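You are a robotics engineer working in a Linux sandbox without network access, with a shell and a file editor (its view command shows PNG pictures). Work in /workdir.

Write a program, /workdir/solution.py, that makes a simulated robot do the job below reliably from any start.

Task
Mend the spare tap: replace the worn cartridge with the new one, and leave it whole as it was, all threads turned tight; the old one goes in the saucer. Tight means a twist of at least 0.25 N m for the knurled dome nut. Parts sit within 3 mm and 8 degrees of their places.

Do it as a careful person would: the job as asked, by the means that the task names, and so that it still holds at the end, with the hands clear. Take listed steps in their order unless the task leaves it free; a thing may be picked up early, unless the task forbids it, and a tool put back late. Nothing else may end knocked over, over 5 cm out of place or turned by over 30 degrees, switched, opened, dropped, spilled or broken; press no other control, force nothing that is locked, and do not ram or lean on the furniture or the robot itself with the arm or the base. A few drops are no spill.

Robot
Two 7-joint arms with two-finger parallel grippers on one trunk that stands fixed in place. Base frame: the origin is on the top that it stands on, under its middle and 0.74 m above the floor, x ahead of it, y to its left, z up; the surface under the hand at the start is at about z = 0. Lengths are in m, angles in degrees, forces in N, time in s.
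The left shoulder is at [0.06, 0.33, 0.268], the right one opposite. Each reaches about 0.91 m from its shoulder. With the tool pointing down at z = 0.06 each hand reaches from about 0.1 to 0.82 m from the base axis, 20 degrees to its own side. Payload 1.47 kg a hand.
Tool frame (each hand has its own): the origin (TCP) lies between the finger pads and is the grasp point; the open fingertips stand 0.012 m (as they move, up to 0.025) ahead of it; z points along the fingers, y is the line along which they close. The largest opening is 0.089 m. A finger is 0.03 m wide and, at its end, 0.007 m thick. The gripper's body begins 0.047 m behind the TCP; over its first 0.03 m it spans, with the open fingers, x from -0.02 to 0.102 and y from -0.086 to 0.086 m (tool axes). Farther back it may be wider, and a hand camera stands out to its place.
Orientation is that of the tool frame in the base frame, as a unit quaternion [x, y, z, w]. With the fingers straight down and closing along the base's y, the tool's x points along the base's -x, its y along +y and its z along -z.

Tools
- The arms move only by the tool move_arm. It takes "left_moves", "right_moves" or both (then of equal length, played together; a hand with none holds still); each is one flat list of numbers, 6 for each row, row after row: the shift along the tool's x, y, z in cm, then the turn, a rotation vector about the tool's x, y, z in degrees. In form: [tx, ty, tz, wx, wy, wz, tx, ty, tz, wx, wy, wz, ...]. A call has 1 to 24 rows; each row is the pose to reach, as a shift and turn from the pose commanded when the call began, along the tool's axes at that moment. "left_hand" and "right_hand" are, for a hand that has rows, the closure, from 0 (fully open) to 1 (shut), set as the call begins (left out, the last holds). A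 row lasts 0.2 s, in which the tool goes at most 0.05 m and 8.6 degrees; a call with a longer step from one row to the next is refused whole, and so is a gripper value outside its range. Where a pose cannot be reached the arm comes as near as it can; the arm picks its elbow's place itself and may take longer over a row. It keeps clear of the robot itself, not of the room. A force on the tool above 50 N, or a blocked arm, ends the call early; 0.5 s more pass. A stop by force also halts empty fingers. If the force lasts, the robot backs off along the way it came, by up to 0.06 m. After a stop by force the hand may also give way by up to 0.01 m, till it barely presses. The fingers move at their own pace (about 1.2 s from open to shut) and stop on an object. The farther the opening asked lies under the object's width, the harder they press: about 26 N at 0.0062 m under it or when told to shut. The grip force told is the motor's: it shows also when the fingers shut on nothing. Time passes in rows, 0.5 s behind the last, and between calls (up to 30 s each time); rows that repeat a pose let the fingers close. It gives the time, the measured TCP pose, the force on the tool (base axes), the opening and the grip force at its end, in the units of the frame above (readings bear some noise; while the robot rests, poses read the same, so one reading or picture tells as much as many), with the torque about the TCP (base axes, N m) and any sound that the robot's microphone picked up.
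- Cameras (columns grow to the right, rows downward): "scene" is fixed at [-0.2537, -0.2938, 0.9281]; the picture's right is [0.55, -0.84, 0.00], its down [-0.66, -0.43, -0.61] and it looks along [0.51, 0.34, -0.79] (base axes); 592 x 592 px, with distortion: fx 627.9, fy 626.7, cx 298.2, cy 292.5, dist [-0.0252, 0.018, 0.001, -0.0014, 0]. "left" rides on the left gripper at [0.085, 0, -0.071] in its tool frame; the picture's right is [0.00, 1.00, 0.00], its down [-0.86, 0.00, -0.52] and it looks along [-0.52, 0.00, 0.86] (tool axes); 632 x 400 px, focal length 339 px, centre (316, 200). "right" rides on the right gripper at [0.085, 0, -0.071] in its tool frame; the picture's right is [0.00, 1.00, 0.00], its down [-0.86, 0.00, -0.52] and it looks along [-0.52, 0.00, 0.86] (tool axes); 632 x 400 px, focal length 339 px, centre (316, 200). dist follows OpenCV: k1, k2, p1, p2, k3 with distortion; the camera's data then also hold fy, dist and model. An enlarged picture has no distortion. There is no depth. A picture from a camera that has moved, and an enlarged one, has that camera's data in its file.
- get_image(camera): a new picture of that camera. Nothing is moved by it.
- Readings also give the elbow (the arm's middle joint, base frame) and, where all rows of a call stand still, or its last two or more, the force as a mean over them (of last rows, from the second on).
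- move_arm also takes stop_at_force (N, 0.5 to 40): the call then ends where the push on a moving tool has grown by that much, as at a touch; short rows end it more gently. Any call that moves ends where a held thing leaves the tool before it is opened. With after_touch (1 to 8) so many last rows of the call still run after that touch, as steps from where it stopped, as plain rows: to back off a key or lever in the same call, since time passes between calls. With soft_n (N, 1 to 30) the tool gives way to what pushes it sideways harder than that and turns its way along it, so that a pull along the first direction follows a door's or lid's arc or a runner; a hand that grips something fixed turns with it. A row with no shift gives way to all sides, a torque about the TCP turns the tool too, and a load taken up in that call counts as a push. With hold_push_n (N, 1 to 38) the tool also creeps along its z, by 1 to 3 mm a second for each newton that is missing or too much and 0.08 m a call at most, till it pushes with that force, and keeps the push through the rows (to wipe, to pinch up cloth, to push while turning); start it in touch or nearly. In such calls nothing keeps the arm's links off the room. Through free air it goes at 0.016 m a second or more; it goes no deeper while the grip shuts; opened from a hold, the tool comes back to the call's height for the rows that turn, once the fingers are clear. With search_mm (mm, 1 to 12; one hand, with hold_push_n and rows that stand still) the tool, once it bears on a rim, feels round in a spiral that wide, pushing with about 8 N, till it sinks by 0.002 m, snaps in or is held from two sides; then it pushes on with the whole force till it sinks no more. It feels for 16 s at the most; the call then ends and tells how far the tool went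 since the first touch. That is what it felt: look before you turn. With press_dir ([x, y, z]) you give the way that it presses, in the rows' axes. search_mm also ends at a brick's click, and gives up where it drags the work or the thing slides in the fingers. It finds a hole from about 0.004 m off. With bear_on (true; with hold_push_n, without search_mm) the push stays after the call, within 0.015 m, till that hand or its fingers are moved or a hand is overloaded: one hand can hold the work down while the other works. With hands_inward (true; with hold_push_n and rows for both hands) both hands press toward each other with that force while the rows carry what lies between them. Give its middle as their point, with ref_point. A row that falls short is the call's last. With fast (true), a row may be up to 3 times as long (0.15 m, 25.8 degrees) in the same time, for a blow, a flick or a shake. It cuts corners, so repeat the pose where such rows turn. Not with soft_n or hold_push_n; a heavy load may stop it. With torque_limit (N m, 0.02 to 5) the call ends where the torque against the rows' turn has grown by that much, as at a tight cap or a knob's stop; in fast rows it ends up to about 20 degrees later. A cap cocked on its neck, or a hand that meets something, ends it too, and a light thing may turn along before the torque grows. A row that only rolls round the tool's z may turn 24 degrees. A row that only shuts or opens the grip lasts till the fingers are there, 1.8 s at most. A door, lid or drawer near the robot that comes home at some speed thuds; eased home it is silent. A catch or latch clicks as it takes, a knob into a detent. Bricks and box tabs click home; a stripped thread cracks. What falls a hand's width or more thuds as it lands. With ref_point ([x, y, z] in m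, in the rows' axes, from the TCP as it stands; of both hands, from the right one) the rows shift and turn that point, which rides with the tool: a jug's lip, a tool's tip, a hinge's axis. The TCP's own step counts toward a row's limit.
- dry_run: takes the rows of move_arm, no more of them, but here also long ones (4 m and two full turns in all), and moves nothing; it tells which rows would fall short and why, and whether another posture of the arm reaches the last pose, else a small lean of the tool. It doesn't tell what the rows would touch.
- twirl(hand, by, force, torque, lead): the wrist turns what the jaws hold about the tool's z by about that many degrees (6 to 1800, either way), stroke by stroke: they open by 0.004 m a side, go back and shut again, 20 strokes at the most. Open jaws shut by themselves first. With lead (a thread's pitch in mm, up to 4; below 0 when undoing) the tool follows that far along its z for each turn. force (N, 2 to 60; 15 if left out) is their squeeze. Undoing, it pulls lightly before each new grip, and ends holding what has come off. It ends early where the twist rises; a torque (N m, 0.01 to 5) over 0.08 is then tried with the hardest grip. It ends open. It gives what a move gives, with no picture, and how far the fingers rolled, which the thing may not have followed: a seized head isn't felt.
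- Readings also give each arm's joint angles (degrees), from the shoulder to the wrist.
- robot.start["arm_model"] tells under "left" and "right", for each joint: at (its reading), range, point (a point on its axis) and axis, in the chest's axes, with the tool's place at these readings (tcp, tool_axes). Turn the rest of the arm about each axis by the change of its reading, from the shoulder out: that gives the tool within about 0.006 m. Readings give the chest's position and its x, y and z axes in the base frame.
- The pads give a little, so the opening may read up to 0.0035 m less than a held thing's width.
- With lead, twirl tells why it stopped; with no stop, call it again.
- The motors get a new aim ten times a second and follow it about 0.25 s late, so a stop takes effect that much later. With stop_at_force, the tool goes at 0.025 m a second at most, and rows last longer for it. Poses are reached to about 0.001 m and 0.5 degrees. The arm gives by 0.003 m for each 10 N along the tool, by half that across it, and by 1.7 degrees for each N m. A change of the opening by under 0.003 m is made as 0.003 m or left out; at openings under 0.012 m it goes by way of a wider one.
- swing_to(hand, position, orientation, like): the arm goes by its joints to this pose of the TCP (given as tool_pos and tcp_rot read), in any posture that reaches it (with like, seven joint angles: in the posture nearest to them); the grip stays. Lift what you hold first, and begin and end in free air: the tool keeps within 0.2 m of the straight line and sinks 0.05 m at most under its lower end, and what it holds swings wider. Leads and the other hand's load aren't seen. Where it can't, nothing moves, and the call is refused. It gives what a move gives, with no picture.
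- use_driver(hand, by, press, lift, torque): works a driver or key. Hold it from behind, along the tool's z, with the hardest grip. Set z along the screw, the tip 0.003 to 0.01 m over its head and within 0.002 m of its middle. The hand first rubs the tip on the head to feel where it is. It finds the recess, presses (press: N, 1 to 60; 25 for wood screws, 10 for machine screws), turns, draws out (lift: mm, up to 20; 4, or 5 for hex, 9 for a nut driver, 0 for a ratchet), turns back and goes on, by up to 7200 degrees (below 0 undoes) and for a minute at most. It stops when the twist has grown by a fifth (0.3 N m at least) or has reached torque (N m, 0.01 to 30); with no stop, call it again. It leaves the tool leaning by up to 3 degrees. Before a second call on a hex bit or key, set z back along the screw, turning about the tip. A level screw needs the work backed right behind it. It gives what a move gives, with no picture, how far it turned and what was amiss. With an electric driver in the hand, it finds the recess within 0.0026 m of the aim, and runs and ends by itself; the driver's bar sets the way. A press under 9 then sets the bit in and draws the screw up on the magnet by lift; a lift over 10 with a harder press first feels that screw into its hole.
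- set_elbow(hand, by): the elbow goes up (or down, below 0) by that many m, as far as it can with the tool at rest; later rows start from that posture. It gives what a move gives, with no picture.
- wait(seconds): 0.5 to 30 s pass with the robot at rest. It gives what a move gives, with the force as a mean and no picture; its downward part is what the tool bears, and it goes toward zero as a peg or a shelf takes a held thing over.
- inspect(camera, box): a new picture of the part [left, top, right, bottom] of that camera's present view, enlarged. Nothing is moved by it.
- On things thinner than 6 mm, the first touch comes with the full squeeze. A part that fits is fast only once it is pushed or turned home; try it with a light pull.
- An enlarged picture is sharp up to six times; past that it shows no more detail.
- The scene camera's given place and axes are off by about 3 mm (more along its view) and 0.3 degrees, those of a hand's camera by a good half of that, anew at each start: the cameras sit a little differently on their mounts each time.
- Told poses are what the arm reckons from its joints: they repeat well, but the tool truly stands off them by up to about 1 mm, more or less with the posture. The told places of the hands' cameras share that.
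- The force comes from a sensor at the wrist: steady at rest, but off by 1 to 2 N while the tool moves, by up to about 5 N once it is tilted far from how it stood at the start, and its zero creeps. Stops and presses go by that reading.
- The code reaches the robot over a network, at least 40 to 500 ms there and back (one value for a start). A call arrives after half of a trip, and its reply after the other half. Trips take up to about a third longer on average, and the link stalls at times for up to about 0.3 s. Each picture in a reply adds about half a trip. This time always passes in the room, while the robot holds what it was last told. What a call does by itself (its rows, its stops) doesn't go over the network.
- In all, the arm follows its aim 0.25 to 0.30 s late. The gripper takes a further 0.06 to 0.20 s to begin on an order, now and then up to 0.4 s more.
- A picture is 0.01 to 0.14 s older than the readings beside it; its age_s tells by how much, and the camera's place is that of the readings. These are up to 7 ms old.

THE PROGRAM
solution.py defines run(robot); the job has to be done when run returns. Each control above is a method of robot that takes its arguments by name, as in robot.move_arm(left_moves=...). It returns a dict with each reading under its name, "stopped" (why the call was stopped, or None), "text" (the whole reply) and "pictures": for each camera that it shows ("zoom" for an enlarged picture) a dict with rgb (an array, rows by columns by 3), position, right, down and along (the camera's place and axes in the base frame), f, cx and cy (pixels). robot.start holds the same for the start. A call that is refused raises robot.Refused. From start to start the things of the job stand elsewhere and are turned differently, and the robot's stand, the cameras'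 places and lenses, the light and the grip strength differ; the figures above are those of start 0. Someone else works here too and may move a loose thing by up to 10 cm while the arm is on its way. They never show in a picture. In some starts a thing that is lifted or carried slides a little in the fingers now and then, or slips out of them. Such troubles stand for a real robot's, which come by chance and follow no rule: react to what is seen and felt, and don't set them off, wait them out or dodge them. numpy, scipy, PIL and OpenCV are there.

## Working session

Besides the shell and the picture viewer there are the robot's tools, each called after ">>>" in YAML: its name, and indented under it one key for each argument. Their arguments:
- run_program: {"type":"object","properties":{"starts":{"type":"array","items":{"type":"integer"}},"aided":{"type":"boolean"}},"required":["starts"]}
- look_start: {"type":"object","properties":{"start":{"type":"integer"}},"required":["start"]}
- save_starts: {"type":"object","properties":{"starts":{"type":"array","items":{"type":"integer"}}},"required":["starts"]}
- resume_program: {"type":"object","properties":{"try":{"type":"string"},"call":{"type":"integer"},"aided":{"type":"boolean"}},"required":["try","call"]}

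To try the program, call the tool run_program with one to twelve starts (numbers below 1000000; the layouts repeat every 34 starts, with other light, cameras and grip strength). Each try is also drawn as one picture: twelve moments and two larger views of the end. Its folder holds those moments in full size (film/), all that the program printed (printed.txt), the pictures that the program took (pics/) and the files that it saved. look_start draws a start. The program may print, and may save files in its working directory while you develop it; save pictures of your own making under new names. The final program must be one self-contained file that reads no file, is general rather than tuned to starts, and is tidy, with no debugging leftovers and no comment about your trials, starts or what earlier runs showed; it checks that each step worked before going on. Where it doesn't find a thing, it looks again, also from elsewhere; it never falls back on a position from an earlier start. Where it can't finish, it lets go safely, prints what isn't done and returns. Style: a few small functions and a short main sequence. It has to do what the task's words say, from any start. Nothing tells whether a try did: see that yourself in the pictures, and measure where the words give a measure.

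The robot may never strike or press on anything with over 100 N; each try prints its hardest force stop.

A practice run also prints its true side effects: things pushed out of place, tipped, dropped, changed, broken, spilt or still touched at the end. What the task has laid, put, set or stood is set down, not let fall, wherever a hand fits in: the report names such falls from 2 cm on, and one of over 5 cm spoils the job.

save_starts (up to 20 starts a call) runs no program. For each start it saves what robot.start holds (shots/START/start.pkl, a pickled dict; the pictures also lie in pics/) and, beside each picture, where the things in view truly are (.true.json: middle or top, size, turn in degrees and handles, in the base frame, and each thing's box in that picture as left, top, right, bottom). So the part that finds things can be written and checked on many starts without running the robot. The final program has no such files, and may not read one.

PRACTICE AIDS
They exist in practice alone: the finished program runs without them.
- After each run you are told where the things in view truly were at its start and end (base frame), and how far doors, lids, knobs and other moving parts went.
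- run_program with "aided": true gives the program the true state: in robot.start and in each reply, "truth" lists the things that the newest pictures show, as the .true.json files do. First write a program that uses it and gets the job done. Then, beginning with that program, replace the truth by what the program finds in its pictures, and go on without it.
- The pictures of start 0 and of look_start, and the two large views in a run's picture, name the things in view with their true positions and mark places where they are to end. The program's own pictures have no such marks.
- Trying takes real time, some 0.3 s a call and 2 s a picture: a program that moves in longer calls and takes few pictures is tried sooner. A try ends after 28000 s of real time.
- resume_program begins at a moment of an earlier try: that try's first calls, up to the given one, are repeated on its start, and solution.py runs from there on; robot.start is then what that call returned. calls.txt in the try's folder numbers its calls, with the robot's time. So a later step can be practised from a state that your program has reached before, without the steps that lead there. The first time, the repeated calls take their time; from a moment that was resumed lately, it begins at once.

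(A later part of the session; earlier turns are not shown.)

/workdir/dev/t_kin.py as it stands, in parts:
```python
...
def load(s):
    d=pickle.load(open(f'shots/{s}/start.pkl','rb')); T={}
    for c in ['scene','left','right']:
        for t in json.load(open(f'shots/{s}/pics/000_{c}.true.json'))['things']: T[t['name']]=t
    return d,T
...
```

```bash
cd /workdir && ls -la . dev runs | head -80 && cat dev/head.py dev/kin.py
```

```text
.:
total 40
drwxr-xr-x  7 agent agent 4096 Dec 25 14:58 .
drwxr-xr-x 22 root  root  4096 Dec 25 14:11 ..
drwxr-xr-x  2 agent agent 4096 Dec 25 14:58 dev
-rw-r--r--  1 agent agent  665 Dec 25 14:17 mont.py
drwxr-xr-x  2 agent agent 4096 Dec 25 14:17 pics
drwxr-xr-x 14 agent agent 4096 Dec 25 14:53 runs
drwxr-xr-x 36 agent agent 4096 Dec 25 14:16 shots
-rw-r--r--  1 agent agent 3964 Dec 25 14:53 solution.py
drwxr-xr-x  3 agent agent 4096 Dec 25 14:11 start0

dev:
total 44
drwxr-xr-x 2 agent agent 4096 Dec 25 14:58 .
drwxr-xr-x 7 agent agent 4096 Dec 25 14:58 ..
-rw-r--r-- 1 agent agent 2317 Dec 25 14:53 base.py
-rw-r--r-- 1 agent agent  527 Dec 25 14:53 e0.py
-rw-r--r-- 1 agent agent 1120 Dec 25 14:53 e1.py
-rw-r--r-- 1 agent agent  624 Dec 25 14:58 head.py
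-rw-r--r-- 1 agent agent 5446 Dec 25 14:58 kin.py
-rw-r--r-- 1 agent agent 1923 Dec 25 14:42 ov.py
-rw-r--r-- 1 agent agent 2128 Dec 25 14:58 t_kin.py
-rw-r--r-- 1 agent agent 1262 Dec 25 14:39 tri.py

runs:
total 56
drwxr-xr-x 14 agent agent 4096 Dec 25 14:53 .
drwxr-xr-x  7 agent agent 4096 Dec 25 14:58 ..
drwxr-xr-x  3 agent agent 4096 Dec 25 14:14 002_start1
drwxr-xr-x  4 agent agent 4096 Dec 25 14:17 004_start0
drwxr-xr-x  4 agent agent 4096 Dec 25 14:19 005_start0
drwxr-xr-x  4 agent agent 4096 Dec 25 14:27 006_start0
drwxr-xr-x  4 agent agent 4096 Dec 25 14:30 007_start0
drwxr-xr-x  4 agent agent 4096 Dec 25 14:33 008_start0
drwxr-xr-x  4 agent agent 4096 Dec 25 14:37 009_start0
drwxr-xr-x  4 agent agent 4096 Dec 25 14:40 010_start32
drwxr-xr-x  4 agent agent 4096 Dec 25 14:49 011_start0
drwxr-xr-x  4 agent agent 4096 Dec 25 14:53 012_start0
drwxr-xr-x  4 agent agent 4096 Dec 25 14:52 012_start34
drwxr-xr-x  4 agent agent 4096 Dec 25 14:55 013_start68
import cv2
import numpy as np
from numpy.linalg import inv, norm
from scipy import ndimage
from scipy.optimize import least_squares
from scipy.spatial import cKDTree
from scipy.spatial.distance import cdist
from scipy.spatial.transform import Rotation as Rot

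WIDE = 0.089


def frame(position=(0, 0, 0), axes=np.eye(3)):
    pose = np.eye(4)
    pose[:3, :3], pose[:3, 3] = axes, position
    return pose


def turn(axis, degrees):
    return frame(axes=Rot.from_euler(axis, degrees, degrees=True).as_matrix())


def apply(pose, points):
    return np.asarray(points) @ pose[:3, :3].T + pose[:3, 3]


DOWN = turn("x", 180)
def beads(radius, *points):
    """Balls (x, y, z, r) that fill a tube through the points."""
    out = []
    for a, b in zip(points, points[1:] or points):
        a, b = np.array(a, float), np.array(b, float)
        out += list(np.linspace(a, b, 1 + int(np.ceil(norm(b - a) / (0.9 * radius)))))
    return np.c_[np.array(out), np.full(len(out), radius)]


def carried(pose, balls):
    return np.c_[apply(pose, balls[:, :3]), balls[:, 3]]


def gaps(centres, radii, balls):
    """Least gap between each set of balls (n, k, 3) and the other balls."""
    if not len(balls):
        return np.ones(len(centres))
    d = cdist(centres.reshape(-1, 3), balls[:, :3]) - balls[:, 3]
    return (d.min(1).reshape(centres.shape[:2]) - radii).min(1)


MAST = np.vstack([beads(0.02, (0, 0, 0.11), (-0.17, 0, 0.74)), beads(0.07, (-0.13, 0, 0.82)),
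                  beads(0.048, (0, 0, 0), (0, 0, 0.06)),
                  beads(0.018, (-0.1, 0.012, 0.105), (0.058, 0.012, 0.105), (0.058, -0.012, 0.105), (-0.1, -0.012, 0.105))])


def hand_balls(opening):
    """The gripper in its tool frame."""
    tip, y = 0.025 - 0.013 * (opening / WIDE) ** 2, opening / 2
    parts = [beads(0.038, (0, -0.02, -0.087), (0, 0.02, -0.087)), beads(0.044, (0, 0, -0.13)),
             beads(0.02, (-0.04, 0, -0.11)), beads(0.022, (0.083, 0, -0.071), (0.05, 0, -0.11))]
    for s in (-1, 1):
        parts += [beads(0.02, (0, s * (y + 0.022), -0.052)), beads(0.015, (0, s * (y + 0.008), tip - 0.035)),
                  beads(0.007, (-0.009, s * (y + 0.003), tip - 0.007), (0.009, s * (y + 0.003), tip - 0.007))]
    return np.vstack(parts)


class Chain:
    """One arm's kinematics and outline, for many postures at once."""

    def __init__(self, model, chest):
        self.at = np.radians(model["at"])
        self.low, self.high = np.radians(model["range"]).T
        self.point, self.axis = np.array(model["point"]) + chest, np.array(model["axis"])
        self.axis /= norm(self.axis, axis=1, keepdims=True)
        self.tool = frame(np.array(model["tcp"]) + chest, Rot.from_matrix(np.array(model["tool_axes"]).T).as_matrix())
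        shoulder, top, elbow, wrist = self.point[1:5]
        side = self.axis[[1, 3, 5]] * self.axis[0, 2]
        up = (top - shoulder) / norm(top - shoulder)
        fore = self.axis[4] * np.sign(self.axis[4] @ (wrist - elbow))
        housing, neck, root = shoulder + 0.085 * side[0], shoulder + 0.11 * up, wrist - 0.255 * fore
        links = [beads(0.048, shoulder, housing), beads(0.046, housing + 0.05 * up, housing + 0.11 * up, neck),
                 beads(0.046, neck, top - 0.08 * up, elbow, elbow - 0.085 * side[1]),
                 beads(0.043, elbow - 0.085 * side[1], root - 0.07 * side[1], root),
                 beads(0.04, root, wrist - 0.12 * fore, wrist - 0.06 * side[2], wrist),
                 beads(0.04, wrist, *apply(self.tool, [(0, 0, -0.247), (0, 0, -0.17)]))]
        self.balls = np.vstack(links)
        self.link = np.repeat(range(6), [len(b) for b in links])
        self.column = beads(0.052, shoulder * (1, 1, 0), shoulder - (0, 0, 0.05))

    def frames(self, q):
        """How each link has moved, (n, 7, 4, 4)."""
        step = np.tile(np.eye(4), (len(q), 7, 1, 1))
        turns = Rot.from_rotvec(((q - self.at)[..., None] * self.axis).reshape(-1, 3))
        step[..., :3, :3] = turns.as_matrix().reshape(-1, 7, 3, 3)
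        step[..., :3, 3] = self.point - np.einsum("nkij,kj->nki", step[..., :3, :3], self.point)
        for k in range(1, 7):
            step[:, k] = step[:, k - 1] @ step[:, k]
        return step

    def poses(self, q):
        return self.frames(q)[:, 6] @ self.tool

    def solve(self, goal, q, steps=30):
        """Postures near the seeds q for the goal pose(s), and which of them got there."""
        for _ in range(steps):
            f = self.frames(q)
            now = f[:, 6] @ self.tool
            turn = Rot.from_matrix(goal[..., :3, :3] @ now[:, :3, :3].transpose(0, 2, 1)).as_rotvec()
            error = np.c_[goal[..., :3, 3] - now[:, :3, 3], 0.2 * turn]
            axes = np.einsum("nkij,kj->nki", f[..., :3, :3], self.axis)
            points = np.einsum("nkij,kj->nki", f[..., :3, :3], self.point) + f[..., :3, 3]
            jac = np.concatenate([np.cross(axes, now[:, None, :3, 3] - points), 0.2 * axes], 2)
            dq = (jac @ np.linalg.solve(jac.transpose(0, 2, 1) @ jac + 2e-4 * np.eye(6), error[..., None]))[..., 0]
            q = np.clip(q + dq / np.maximum(1, abs(dq).max(1, keepdims=True) / 0.5), self.low, self.high)
        return q, norm(error, axis=1) < 0.001

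    def outline(self, q, hand):
        """Centres (n, k, 3), radii and link numbers of the balls of the arm and of `hand`."""
        balls = np.vstack([self.balls, carried(self.tool, hand)])
        link = np.r_[self.link, np.full(len(hand), 6)]
        f = self.frames(q)[:, link]
        return np.einsum("nkij,kj->nki", f[..., :3, :3], balls[:, :3]) + f[..., :3, 3], balls[:, 3], link

    def gap(self, q, hand, others):
        """Least gap from the arm to itself and to the rest of the robot."""
        centres, radii, link = self.outline(q, hand)
        near, far = link <= 1, link >= 4
        own = norm(centres[:, near, None] - centres[:, None, far], axis=3) - radii[near, None] - radii[far]
        return np.min([own.min((1, 2)), gaps(centres[:, link >= 2], radii[link >= 2], self.column),
                       gaps(centres, radii, others)], 0)
```

```bash
cd /workdir && cat dev/base.py dev/e0.py dev/e1.py dev/t_kin.py dev/tri.py mont.py
```

```text
import numpy as np, cv2, pickle, time
from scipy.spatial.transform import Rotation as Rot
np.set_printoptions(precision=4, suppress=True, linewidth=160)
def down(yaw):
    c,s=np.cos(np.radians(yaw)),np.sin(np.radians(yaw))
    return np.array([[c,s,0],[s,-c,0],[0,0,-1.]])
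class B:
    def __init__(s,robot):
        s.r=robot; s.last=dict(robot.start); s.n=0
    def call(s,name,quiet=False,**kw):
        r=getattr(s.r,name)(**kw); s.last.update(r); s.n+=1
        return r
    def pose(s,h):
        return np.array(s.last[h+'_tool_pos']), Rot.from_quat(s.last[h+'_tcp_rot']).as_matrix()
    def rows(s,h,p,R,step=0.045,astep=8):
        p0,R0=s.pose(h)
        d=R0.T@(np.array(p)-p0); w=Rot.from_matrix(R0.T@R).as_rotvec(degrees=True)
        n=max(1,int(np.ceil(max(np.linalg.norm(d)/step,np.linalg.norm(w)/astep))))
        return [np.r_[d*100,w]*k/n for k in range(1,n+1)]
    def go(s,h,p,R=None,step=0.045,hold=0,grip=None,**kw):
        if R is None: R=s.pose(h)[1]
        for _ in range(5):
            rows=s.rows(h,p,R,step); more=len(rows)>24
            rows=(rows+[rows[-1]]*hold)[:24]
            if grip is not None: kw[h+'_hand']=grip
            r=s.call('move_arm',**{h+'_moves':[float(x) for x in np.ravel(rows)]},**kw)
            if not more or r['stopped']: break
        s.say(h,r,'go')
        return r
    def grip(s,h,c,n=1):
        r=s.call('move_arm',**{h+'_moves':[0.]*6*n,h+'_hand':c}); s.say(h,r,'grip'); return r
    def say(s,h,r,tag=''):
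        L=s.last; R=s.pose(h)[1]
        extra=[l for l in r['text'].split('\n') if l and not l.startswith(('left_','right_','chest','time','left joints','right joints','stopped in'))]
        print(s.n,tag,'p',L[h+'_tool_pos'],'y%.1f'%np.degrees(np.arctan2(R[1,0],R[0,0])),'F',L[h+'_wrist_force'],'Tz',L[h+'_torque'][2],'o',L[h+'_opening'],('STOP '+str(r['stopped'])[28:60]) if r['stopped'] else '',*extra)
    def pic(s,cam,name,box=None):
        r=s.call('inspect',camera=cam,box=box) if box else s.call('get_image',camera=cam)
        p=list(r['pictures'].values())[0]
        cv2.imwrite(name+'.png',p['rgb'][:,:,::-1]); pickle.dump((p,{k:v for k,v in s.last.items() if k!='pictures'}),open(name+'.pkl','wb'))
        return p
    def truth(s,name):
        for t in s.last.get('truth',[]):
            if t['name']==name: return t
def short(r):
    return ' | '.join(l for l in r['text'].split('\n') if not l.startswith(('left_','right_','chest','time')))
def tr(b,*names):
    for n in names:
        t=b.truth(n); print('   ',n, t and [t['centre'],t['yaw'],t['tilt'],t['foot_top_z']])
def roll(b,h,deg,step=24,dz=0,hold=0,**kw):
    n=int(np.ceil(abs(deg)/step))
    rows=[[0,0,dz*k/n,0,0,deg*k/n] for k in range(1,n+1)]
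    rows+=[rows[-1]]*hold
    r=b.call('move_arm',**{h+'_moves':[float(x) for x in np.ravel(rows)]},**kw); b.say(h,r,'roll'); return r
def run(robot):
    b=B(robot); h='right'
    b.go('left',[0.25,0.55,0.45])
    b.go(h,[0.17,0.08,0.30],down(90))
    b.go(h,[0.17,0.08,0.168],down(90))
    b.grip(h,1.0)
    for k in range(1,8):
        r=b.call('move_arm',right_moves=[0,0,-0.1,0,0,0]*2); b.say(h,r,'pull')
        if b.pose(h)[0][2]>0.173: break
    b.go(h,[0.17,0.08,0.2],down(90),step=0.003)
    b.go(h,[0.17,0.08,0.19],down(90),step=0.005)
    r=b.go(h,[0.17,0.08,0.16],down(90),step=0.002,stop_at_force=3)
    r=b.call('move_arm',right_moves=[0.]*6*3,hold_push_n=10,search_mm=4); b.say(h,r,'search')
    b.pic(h,'a0'); tr(b,'tap handle')
    b.grip(h,0.2); b.go(h,[0.17,0.08,0.21]); b.grip(h,1)
    b.go(h,[0.17,0.08,0.17],step=0.003,stop_at_force=3)
    for k in range(1,12):
        r=b.call('move_arm',right_moves=[0,0,0.1,0,0,0]*2); b.say(h,r,'push')
        if b.last['right_wrist_force'][2]>34: break
    b.go(h,[0.17,0.08,0.21]); b.grip(h,0.1); b.pic(h,'a0'); tr(b,'tap handle')
    b.go(h,[0.17,0.08,0.168],down(90))
    b.grip(h,1.0)
    for k in range(1,4):
        r=b.call('move_arm',right_moves=[0,0,-0.1,0,0,0]*2); b.say(h,r,'pull')
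import pickle, json, time
exec(open('dev/head.py').read()); exec(open('dev/kin.py').read())
np.set_printoptions(precision=3, suppress=True, linewidth=200)
def load(s):
    d=pickle.load(open(f'shots/{s}/start.pkl','rb')); T={}
    for c in ['scene','left','right']:
        for t in json.load(open(f'shots/{s}/pics/000_{c}.true.json'))['things']: T[t['name']]=t
    return d,T
d,T=load(0)
C={h:Chain(d['arm_model'][h],np.array(d['chest position'])) for h in ('left','right')}
PARK=np.radians([[-150,0,90,75,0,105,0]])
print(len(C['right'].balls),len(hand_balls(.05)),len(MAST))
q=np.radians([[88.2,-89.1,-65.9,178.7,-65.8,89.7,-93],[89.9,-91.0,-61.6,177.5,-61.6,92.2,-92.4],[38.1, -67.0, 3.3, 163.3, 3.1, 83.8, -141.1],[42.7, -2.7, -28.8, 161.4, -3.6, 21.0, -72.7]])
print(C['right'].poses(q)[:,:3,3], C['right'].gap(q,hand_balls(0.01),MAST))
for h in C: print(C[h].poses(PARK))
rng=np.random.default_rng(0)
def best(h,goal,op):
    o='left' if h=='right' else 'right'
    c,r,_=C[o].outline(PARK,hand_balls(WIDE)); others=np.vstack([MAST,C[o].column,np.c_[c[0],r]])
    seeds=rng.uniform(np.radians([-170,-80,-170,60,-170,-90,-170]),np.radians([170,60,170,170,170,130,170]),(150,7))
    q,ok=C[h].solve(goal,seeds); q=q[ok]
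    if not len(q): return -1,None
    m=np.degrees(np.minimum(q-C[h].low,C[h].high-q).min(1)); q=q[m>4]
    if not len(q): return -1,None
    g=C[h].gap(q,hand_balls(op),others); k=g.argmax(); return g[k],np.degrees(q[k])
if __name__=='__main__':
  t=time.time()
  for tap in [(0.17,0.08),(0.17,0.13),(0.17,0.18),(0.17,-0.02),(0.13,0.02),(0.08,0.17)]:
    for h in C: print(tap,h,[int(1000*best(h,frame(tap+(0.137,))@turn('z',y)@DOWN,0.065)[0]) for y in range(0,360,30)])
  print(time.time()-t)
  for s in [1,5,8,9,25,27,32,26,18,28,30]:
    d,T=load(s); c=T['new cartridge']; p=c['centre'][:2]; sa=T.get('scrap tray',{}).get('top') or T['saucer']['centre']
    for h in C: print(s,h,'cart',p,[int(1000*best(h,frame(p+[0.073])@turn('z',c['yaw']-90+y)@DOWN,0.035)[0]) for y in range(0,360,90)],'saucer',sa[:2],[int(1000*best(h,frame(sa[:2]+[0.077])@turn('z',y)@DOWN,0.035)[0]) for y in range(0,360,90)])
import pickle, numpy as np, cv2
def cam(s): return pickle.load(open(f'/workdir/shots/{s}/start.pkl','rb'))['pictures']['scene']
def ray(p,u,v):
    K=np.array([[p['f'],0,p['cx']],[0,p.get('fy',p['f']),p['cy']],[0,0,1]])
    x,y=cv2.undistortPoints(np.array([[[u,v]]],float),K,np.array(p.get('dist',np.zeros(5))))[0,0]
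    d=x*p['right']+y*p['down']+p['along']; return p['position'],d/np.linalg.norm(d)
def tri(obs):
    A=np.zeros((3,3));b=np.zeros(3);rs=[ray(cam(s),u,v) for s,u,v in obs]
    for o,d in rs:
        M=np.eye(3)-np.outer(d,d);A+=M;b+=M@o
    x=np.linalg.solve(A,b);return x.round(3),[round(float(np.linalg.norm(np.cross(x-o,d))),3) for o,d in rs]
if __name__=='__main__':
    print('pole base',tri([(0,225,447),(21,345,460),(2,281,430),(3,375,382),(6,352,432),(13,393,400)]))
    print('plate front',tri([(0,255,400),(21,335,413),(2,312,402),(3,338,367),(6,318,413),(13,345,378)]))
    print('rear disc',tri([(0,188,485),(21,361,522),(2,241,455),(3,405,405),(6,397,467),(13,445,420)]))
    print('ring',tri([(2,73,243),(11,84,47),(20,128,65),(23,219,183),(32,479,151),(33,122,154),(6,523,213),(3,557,42)]))
    print('head',tri([(24,392,85),(6,510,95),(2,85,85),(32,450,55),(23,222,40)]))
    print('leaflet0 TL,TR,BR,BL', [tri(o) for o in []])
import sys, cv2, numpy as np
def mont(files, out, cols=2, rot=False, scale=1.0):
    ims=[cv2.imread(f) if isinstance(f,str) else f for f in files]
    if rot: ims=[i[::-1,::-1] for i in ims]
    if scale!=1: ims=[cv2.resize(i,None,fx=scale,fy=scale,interpolation=cv2.INTER_AREA) for i in ims]
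    h=max(i.shape[0] for i in ims); w=max(i.shape[1] for i in ims)
    rows=(len(ims)+cols-1)//cols
    M=np.zeros((rows*h,cols*w,3),np.uint8)
    for k,i in enumerate(ims):
        M[(k//cols)*h:(k//cols)*h+i.shape[0],(k%cols)*w:(k%cols)*w+i.shape[1]]=i
    cv2.imwrite(out,M)
if __name__=='__main__':
    a=sys.argv[1:]
    mont(a[3:],a[0],int(a[1]),False,float(a[2]))
```

View /workdir/start0/pics/000_scene.png

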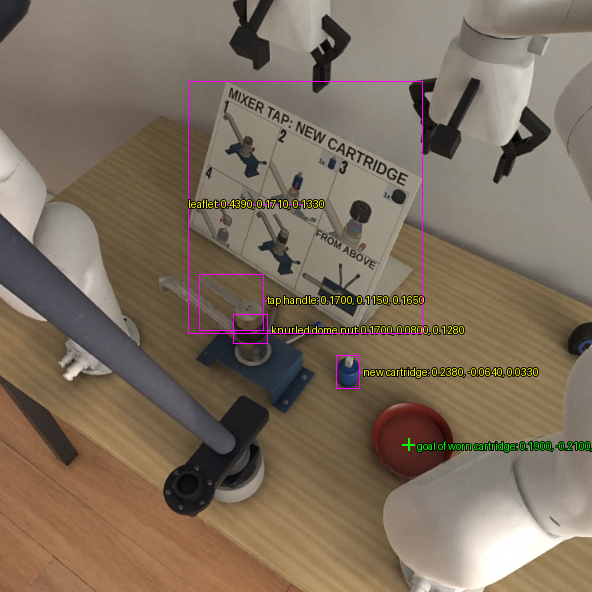

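```bash
cd /workdir && ls shots/0 shots/0/pics runs/005_start0 runs/005_start0/pics runs/006_start0 && cat shots/0/pics/000_scene.true.json && python3 -c "
import pickle
d=pickle.load(open('shots/0/start.pkl','rb'))
print(d.keys()); print(d['text']); print({k:(v if k!='rgb' else v.shape) for k,v in d['pictures']['scene'].items()});print({k:(v if k!='rgb' else v.shape) for k,v in d['pictures']['left'].items()}); print(d['arm_model'])
"
```

```text
runs/005_start0:
a0.pkl
a0.png
a1.pkl
a1.png
a2.pkl
a2.png
a3.pkl
a3.png
a4.pkl
a4.png
a5.pkl
a5.png
calls.txt
film
film.png
pics
printed.txt
solution.py

runs/005_start0/pics:
000_left.json
000_left.png
000_right.json
000_right.png
000_scene.json
000_scene.png
004_right.json
004_right.png
006_right.json
006_right.png
008_right.json
008_right.png
011_right.json
011_right.png
022_right.json
022_right.png
023_zoom.json
023_zoom.png

runs/006_start0:
a0.pkl
a0.png
a1.pkl
a1.png
a2.pkl
a2.png
a3.pkl
a3.png
a4.pkl
a4.png
b0.pkl
b0.png
b1.pkl
b1.png
b2.pkl
b2.png
b3.pkl
b3.png
b4.pkl
b4.png
b5.pkl
b5.png
calls.txt
film
film.png
pics
printed.txt
solution.py

shots/0:
pics
start.pkl

shots/0/pics:
000_left.json
000_left.png
000_left.true.json
000_right.json
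000_right.png
000_right.true.json
000_scene.json
000_scene.png
000_scene.true.json
{"time_s": 0.0, "things": [{"name": "new cartridge", "centre": [0.238, -0.064, 0.033], "size": [0.035, 0.038, 0.065], "yaw": 96.0, "tilt": 0, "foot_top_z": [0.0, 0.065], "box": [336, 355, 359, 388]}, {"name": "knurled dome nut", "centre": [0.17, 0.08, 0.128], "size": [0.051, 0.051, 0.029], "yaw": -90.0, "tilt": 0, "foot_top_z": [0.114, 0.143], "box": [233, 314, 267, 343]}, {"name": "tap handle", "centre": [0.17, 0.115, 0.165], "size": [0.112, 0.042, 0.042], "yaw": -90.0, "tilt": 0, "foot_top_z": [0.144, 0.186], "box": [199, 274, 263, 330]}, {"name": "scrap tray", "top": [0.19, -0.21, 0.004], "size": [0.082, 0.082], "yaw": -90.0}, {"name": "leaflet", "centre": [0.439, 0.171, 0.133], "size": [0.42, 0.193, 0.265], "yaw": -95.0, "tilt": 0, "foot_top_z": [0.0, 0.265], "box": [188, 81, 422, 333]}]}dict_keys(['stopped', 'text', 'time_s', 'left_tool_pos', 'left_tcp_rot', 'left_wrist_force', 'left_torque', 'left_opening', 'left_grip_force', 'left_joint angles', 'left_elbow', 'right_tool_pos', 'right_tcp_rot', 'right_wrist_force', 'right_torque', 'right_opening', 'right_grip_force', 'right_joint angles', 'right_elbow', 'chest position', 'chest axes', 'pictures', 'arm_model'])
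time_s: 0.0
left_tool_pos: [0.3686, 0.1327, 0.4524]
left_tcp_rot: [0.0, 1.0, 0.0, 0.0]
left_wrist_force: [0.0, 0.0, 0.0]
left_torque: [0.0, 0.0, 0.0]
left_opening: 0.0888
left_grip_force: 0.0
left_joint angles: [57.4, -17.9, -18.7, 96.6, -5.7, 100.3, -141.5]
left_elbow: [0.0509, 0.375, 0.562]
right_tool_pos: [0.3699, -0.129, 0.4224]
right_tcp_rot: [0.001, 1.0, 0.0, 0.0]
right_wrist_force: [0.0, 0.0, 0.0]
right_torque: [0.0, 0.0, 0.0]
right_opening: 0.0888
right_grip_force: 0.0
right_joint angles: [60.7, -19.8, -21.0, 103.1, -7.0, 95.4, -139.8]
right_elbow: [0.05, -0.386, 0.56]
chest position: [-0.0001, -0.0, 0.268]
chest axes: [[1.0, -0.0002, 0.0], [0.0002, 1.0, 0.0], [0.0, 0.0, 1.0]]
{'position': array([-0.2537, -0.2938,  0.9281]), 'right': array([ 0.5489, -0.8359,  0.    ]), 'down': array([-0.6593, -0.4329, -0.6148]), 'along': array([ 0.5139,  0.3375, -0.7887]), 'f': 627.9, 'cx': 298.2, 'cy': 292.5, 'fy': 626.7, 'dist': array([-0.0252,  0.018 ,  0.001 , -0.0014,  0.    ]), 'model': 'radial', 'age_s': 0.092, 'rgb': (592, 592, 3)}
{'position': array([0.283 , 0.1334, 0.5246]), 'right': array([ 0.0011,  1.    , -0.0012]), 'down': array([ 8.557e-01, -3.000e-04,  5.175e-01]), 'along': array([ 0.5175, -0.0016, -0.8557]), 'f': 338.9, 'cx': 316.0, 'cy': 200.0, 'age_s': 0.031, 'rgb': (400, 632, 3)}
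{'left': {'at': [57.37, -17.87, -18.71, 96.65, -5.74, 100.28, -141.5], 'range': [[-175.0, 175.0], [-116.0, 118.0], [-175.0, 175.0], [-3.0, 181.0], [-175.0, 175.0], [-95.0, 178.0], [-175.0, 175.0]], 'point': [[0.06, 0.33, 0.0], [0.06, 0.33, 0.0], [0.0115, 0.4057, 0.2789], [0.0512, 0.375, 0.2942], [0.3091, 0.1799, 0.4312], [0.3091, 0.1799, 0.4312], [0.3686, 0.1326, 0.3342]], 'axis': [[0.0, 0.0, -1.0], [0.8421, 0.5393, 0.0], [0.1655, -0.2585, -0.9517], [0.633, 0.7679, -0.0984], [-0.7703, 0.6121, -0.1786], [0.6221, 0.7829, 0.0], [-0.0001, 0.0, 1.0]], 'slides': [False, False, False, False, False, False, False], 'tcp': [0.3686, 0.1326, 0.1844], 'tool_axes': [[-1.0, -0.0004, -0.0001], [-0.0004, 1.0, 0.0], [0.0001, 0.0, -1.0]]}, 'right': {'at': [60.65, -19.82, -21.05, 103.14, -6.99, 95.39, -139.85], 'range': [[-175.0, 175.0], [-116.0, 118.0], [-175.0, 175.0], [-3.0, 181.0], [-175.0, 175.0], [-95.0, 178.0], [-175.0, 175.0]], 'point': [[0.06, -0.33, 0.0], [0.06, -0.33, 0.0], [0.0113, -0.4166, 0.2757], [0.0503, -0.3857, 0.2923], [0.3118, -0.178, 0.4012], [0.3118, -0.178, 0.4012], [0.3699, -0.129, 0.3042]], 'axis': [[0.0, 0.0, 1.0], [-0.8716, 0.4901, 0.0], [-0.1662, -0.2956, 0.9407], [-0.6479, 0.7519, 0.1218], [0.7617, 0.641, 0.0944], [-0.644, 0.7651, 0.0006], [0.0, 0.0007, -1.0]], 'slides': [False, False, False, False, False, False, False], 'tcp': [0.3699, -0.1289, 0.1544], 'tool_axes': [[-1.0, 0.0011, 0.0], [0.0011, 1.0, 0.0007], [0.0, 0.0007, -1.0]]}}
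```

```bash
cd /workdir && cat > dev/lay.py <<'E'
import pickle, json, numpy as np
def load(s):
    d=pickle.load(open(f'/workdir/shots/{s}/start.pkl','rb')); T={}
    for c in ['scene','left','right']:
        for t in json.load(open(f'/workdir/shots/{s}/pics/000_{c}.true.json'))['things']: T[t['name']]=t
    return d,T
if __name__=='__main__':
    for s in range(34):
        d,T=load(s)
        g=lambda n:(T[n].get('centre') or T[n].get('top'))[:2]+[T[n]['yaw']] if n in T else None
        print(s,'nut',g('knurled dome nut'),'new',g('new cartridge'),'sau',g('scrap tray'),'leaf',g('leaflet'),[n for n in T if n not in('knurled dome nut','new cartridge','scrap tray','leaflet','tap handle')], np.round(d['left_tool_pos'],2), np.round(d['right_tool_pos'],2))
E
python3 dev/lay.py; python3 mont.py pics/m.png 6 0.55 $(for s in $(seq 0 17); do echo shots/$s/pics/000_scene.png; done); python3 mont.py pics/m2.png 6 0.55 $(for s in $(seq 18 33); do echo shots/$s/pics/000_scene.png; done)
```

```text
0 nut [0.17, 0.08, -90.0] new [0.238, -0.064, 96.0] sau [0.19, -0.21, -90.0] leaf [0.439, 0.171, -95.0] [] [0.37 0.13 0.45] [ 0.37 -0.13  0.42]
1 nut [0.17, 0.08, -90.0] new [0.048, 0.129, 2.0] sau [0.166, -0.138, 97.0] leaf [0.437, 0.176, -81.0] ['saucer'] [0.39 0.41 0.36] [ 0.32 -0.04  0.4 ]
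2 nut [0.17, 0.18, -90.0] new [0.075, -0.079, 18.0] sau [0.19, -0.11, -90.0] leaf [0.421, 0.204, -85.0] ['saucer'] [0.38 0.47 0.44] [0.39 0.06 0.34]
3 nut [0.17, 0.13, -90.0] new None sau [0.19, -0.021, -46.0] leaf [0.455, 0.174, -90.0] ['saucer'] [0.33 0.32 0.39] [0.39 0.01 0.4 ]
4 nut [0.17, 0.08, -90.0] new [0.091, -0.04, 103.0] sau [0.19, -0.21, -90.0] leaf [0.466, 0.194, -90.0] [] [0.35 0.17 0.44] [ 0.36 -0.16  0.47]
5 nut [0.17, 0.08, -90.0] new [0.014, -0.1, 91.0] sau None leaf [0.456, -0.005, -100.0] ['saucer'] [0.37 0.11 0.38] [ 0.35 -0.18  0.41]
6 nut [0.17, 0.08, -90.0] new [0.127, -0.074, 130.0] sau [0.19, -0.21, -90.0] leaf [0.428, 0.035, -85.0] [] [0.37 0.12 0.46] [ 0.36 -0.14  0.46]
7 nut [0.17, 0.08, -90.0] new [0.111, -0.04, 46.0] sau None leaf [0.481, 0.131, -96.0] ['tape measure'] [0.36 0.14 0.39] [ 0.36 -0.15  0.37]
8 nut [0.17, 0.13, -90.0] new [0.039, 0.094, -101.0] sau [0.19, -0.16, -90.0] leaf [0.429, 0.096, -100.0] [] [0.28 0.27 0.43] [0.32 0.03 0.46]
9 nut [0.17, -0.02, -90.0] new [0.005, -0.125, -60.0] sau None leaf [0.464, -0.054, -100.0] ['saucer', 'tape measure'] [0.39 0.   0.39] [ 0.34 -0.31  0.4 ]
10 nut [0.17, 0.08, -90.0] new [0.043, -0.111, -139.0] sau [0.172, -0.104, -21.0] leaf [0.404, 0.155, -81.0] ['saucer'] [0.34 0.2  0.39] [ 0.37 -0.13  0.38]
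11 nut [0.17, 0.08, -90.0] new [0.109, -0.061, 48.0] sau None leaf [0.43, -0.032, -94.0] [] [0.37 0.14 0.37] [ 0.36 -0.16  0.44]
12 nut [0.17, 0.08, -90.0] new [0.263, -0.022, 152.0] sau [0.19, -0.21, -90.0] leaf [0.479, 0.085, -97.0] ['saucer'] [0.35 0.17 0.45] [ 0.36 -0.16  0.39]
13 nut [0.17, 0.08, -90.0] new None sau [0.19, -0.21, -90.0] leaf [0.45, 0.003, -86.0] [] [0.34 0.31 0.39] [ 0.46 -0.07  0.44]
14 nut [0.17, 0.13, -90.0] new [0.195, -0.036, -95.0] sau None leaf [0.478, 0.199, -95.0] [] [0.34 0.31 0.38] [ 0.39 -0.01  0.43]
15 nut [0.13, 0.02, 90.0] new [0.29, 0.127, 101.0] sau [0.241, 0.292, -139.0] leaf None [] [0.4  0.48 0.42] [0.39 0.01 0.4 ]
16 nut [0.17, 0.08, -90.0] new [0.076, -0.108, -99.0] sau None leaf [0.445, -0.018, -93.0] ['saucer'] [0.35 0.17 0.44] [ 0.36 -0.16  0.39]
17 nut [0.17, 0.08, -90.0] new [0.194, -0.106, 155.0] sau None leaf [0.406, -0.019, -100.0] ['saucer'] [0.36 0.16 0.37] [ 0.36 -0.15  0.4 ]
18 nut [0.08, 0.17, 90.0] new [0.245, 0.303, -146.0] sau [0.06, 0.46, 90.0] leaf None [] [0.27 0.29 0.46] [0.39 0.02 0.42]
19 nut [0.17, 0.18, -90.0] new [0.029, -0.141, 135.0] sau [0.185, 0.016, 13.0] leaf [0.418, 0.152, -101.0] ['saucer'] [0.46 0.49 0.4 ] [0.31 0.06 0.42]
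20 nut [0.17, 0.18, -90.0] new [0.236, 0.121, -94.0] sau None leaf [0.428, 0.278, -94.0] [] [0.43 0.5  0.4 ] [0.32 0.06 0.42]
21 nut [0.17, 0.08, -90.0] new [0.225, -0.056, -149.0] sau [0.19, -0.21, -90.0] leaf [0.451, 0.062, -87.0] [] [0.34 0.19 0.46] [ 0.36 -0.14  0.43]
22 nut [0.17, 0.08, -90.0] new [0.267, -0.04, -173.0] sau None leaf [0.469, 0.062, -100.0] [] [0.35 0.17 0.42] [ 0.37 -0.13  0.46]
23 nut [0.17, 0.13, -90.0] new [0.187, -0.02, -23.0] sau [0.101, -0.146, -101.0] leaf [0.434, 0.103, -106.0] [] [0.29 0.27 0.46] [ 0.32 -0.01  0.46]
24 nut [0.17, 0.08, -90.0] new [0.042, -0.085, -112.0] sau [0.167, -0.129, 83.0] leaf [0.472, -0.022, -86.0] ['saucer'] [0.34 0.19 0.41] [ 0.38 -0.08  0.36]
25 nut [0.17, 0.08, -90.0] new [0.089, -0.197, 145.0] sau [0.206, -0.072, 178.0] leaf [0.424, 0.12, -98.0] [] [0.35 0.18 0.37] [ 0.35 -0.17  0.44]
26 nut [0.17, 0.18, -90.0] new [0.076, 0.147, 22.0] sau [0.19, -0.11, -90.0] leaf [0.422, 0.215, -83.0] [] [0.35 0.47 0.43] [0.32 0.01 0.46]
27 nut [0.17, 0.18, -90.0] new [0.12, -0.177, 49.0] sau [0.171, 0.004, -176.0] leaf [0.447, 0.255, -74.0] [] [0.35 0.41 0.4 ] [0.32 0.03 0.47]
28 nut [0.17, 0.08, -90.0] new [0.232, -0.066, -21.0] sau [0.106, -0.184, 172.0] leaf [0.46, -0.015, -101.0] [] [0.36 0.15 0.41] [ 0.38 -0.1   0.46]
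29 nut [0.17, 0.08, -90.0] new [0.134, -0.094, 166.0] sau [0.19, -0.21, -90.0] leaf [0.437, 0.181, -86.0] [] [0.37 0.12 0.4 ] [ 0.35 -0.17  0.45]
30 nut [0.17, 0.08, -90.0] new [0.183, -0.056, 136.0] sau [0.091, -0.189, -102.0] leaf [0.42, -0.028, -99.0] [] [0.34 0.19 0.4 ] [ 0.38 -0.1   0.36]
31 nut [0.08, 0.17, 90.0] new [0.18, 0.292, -117.0] sau [0.06, 0.46, 90.0] leaf None [] [0.38 0.49 0.43] [0.32 0.02 0.44]
32 nut [0.17, 0.08, -90.0] new [0.103, -0.228, -48.0] sau [0.202, -0.086, 44.0] leaf [0.456, 0.027, -77.0] ['saucer'] [0.35 0.17 0.45] [ 0.37 -0.13  0.41]
33 nut [0.17, 0.08, -90.0] new [0.164, -0.082, 112.0] sau None leaf [0.422, 0.032, -104.0] ['saucer'] [0.37 0.13 0.39] [ 0.35 -0.18  0.4 ]
```

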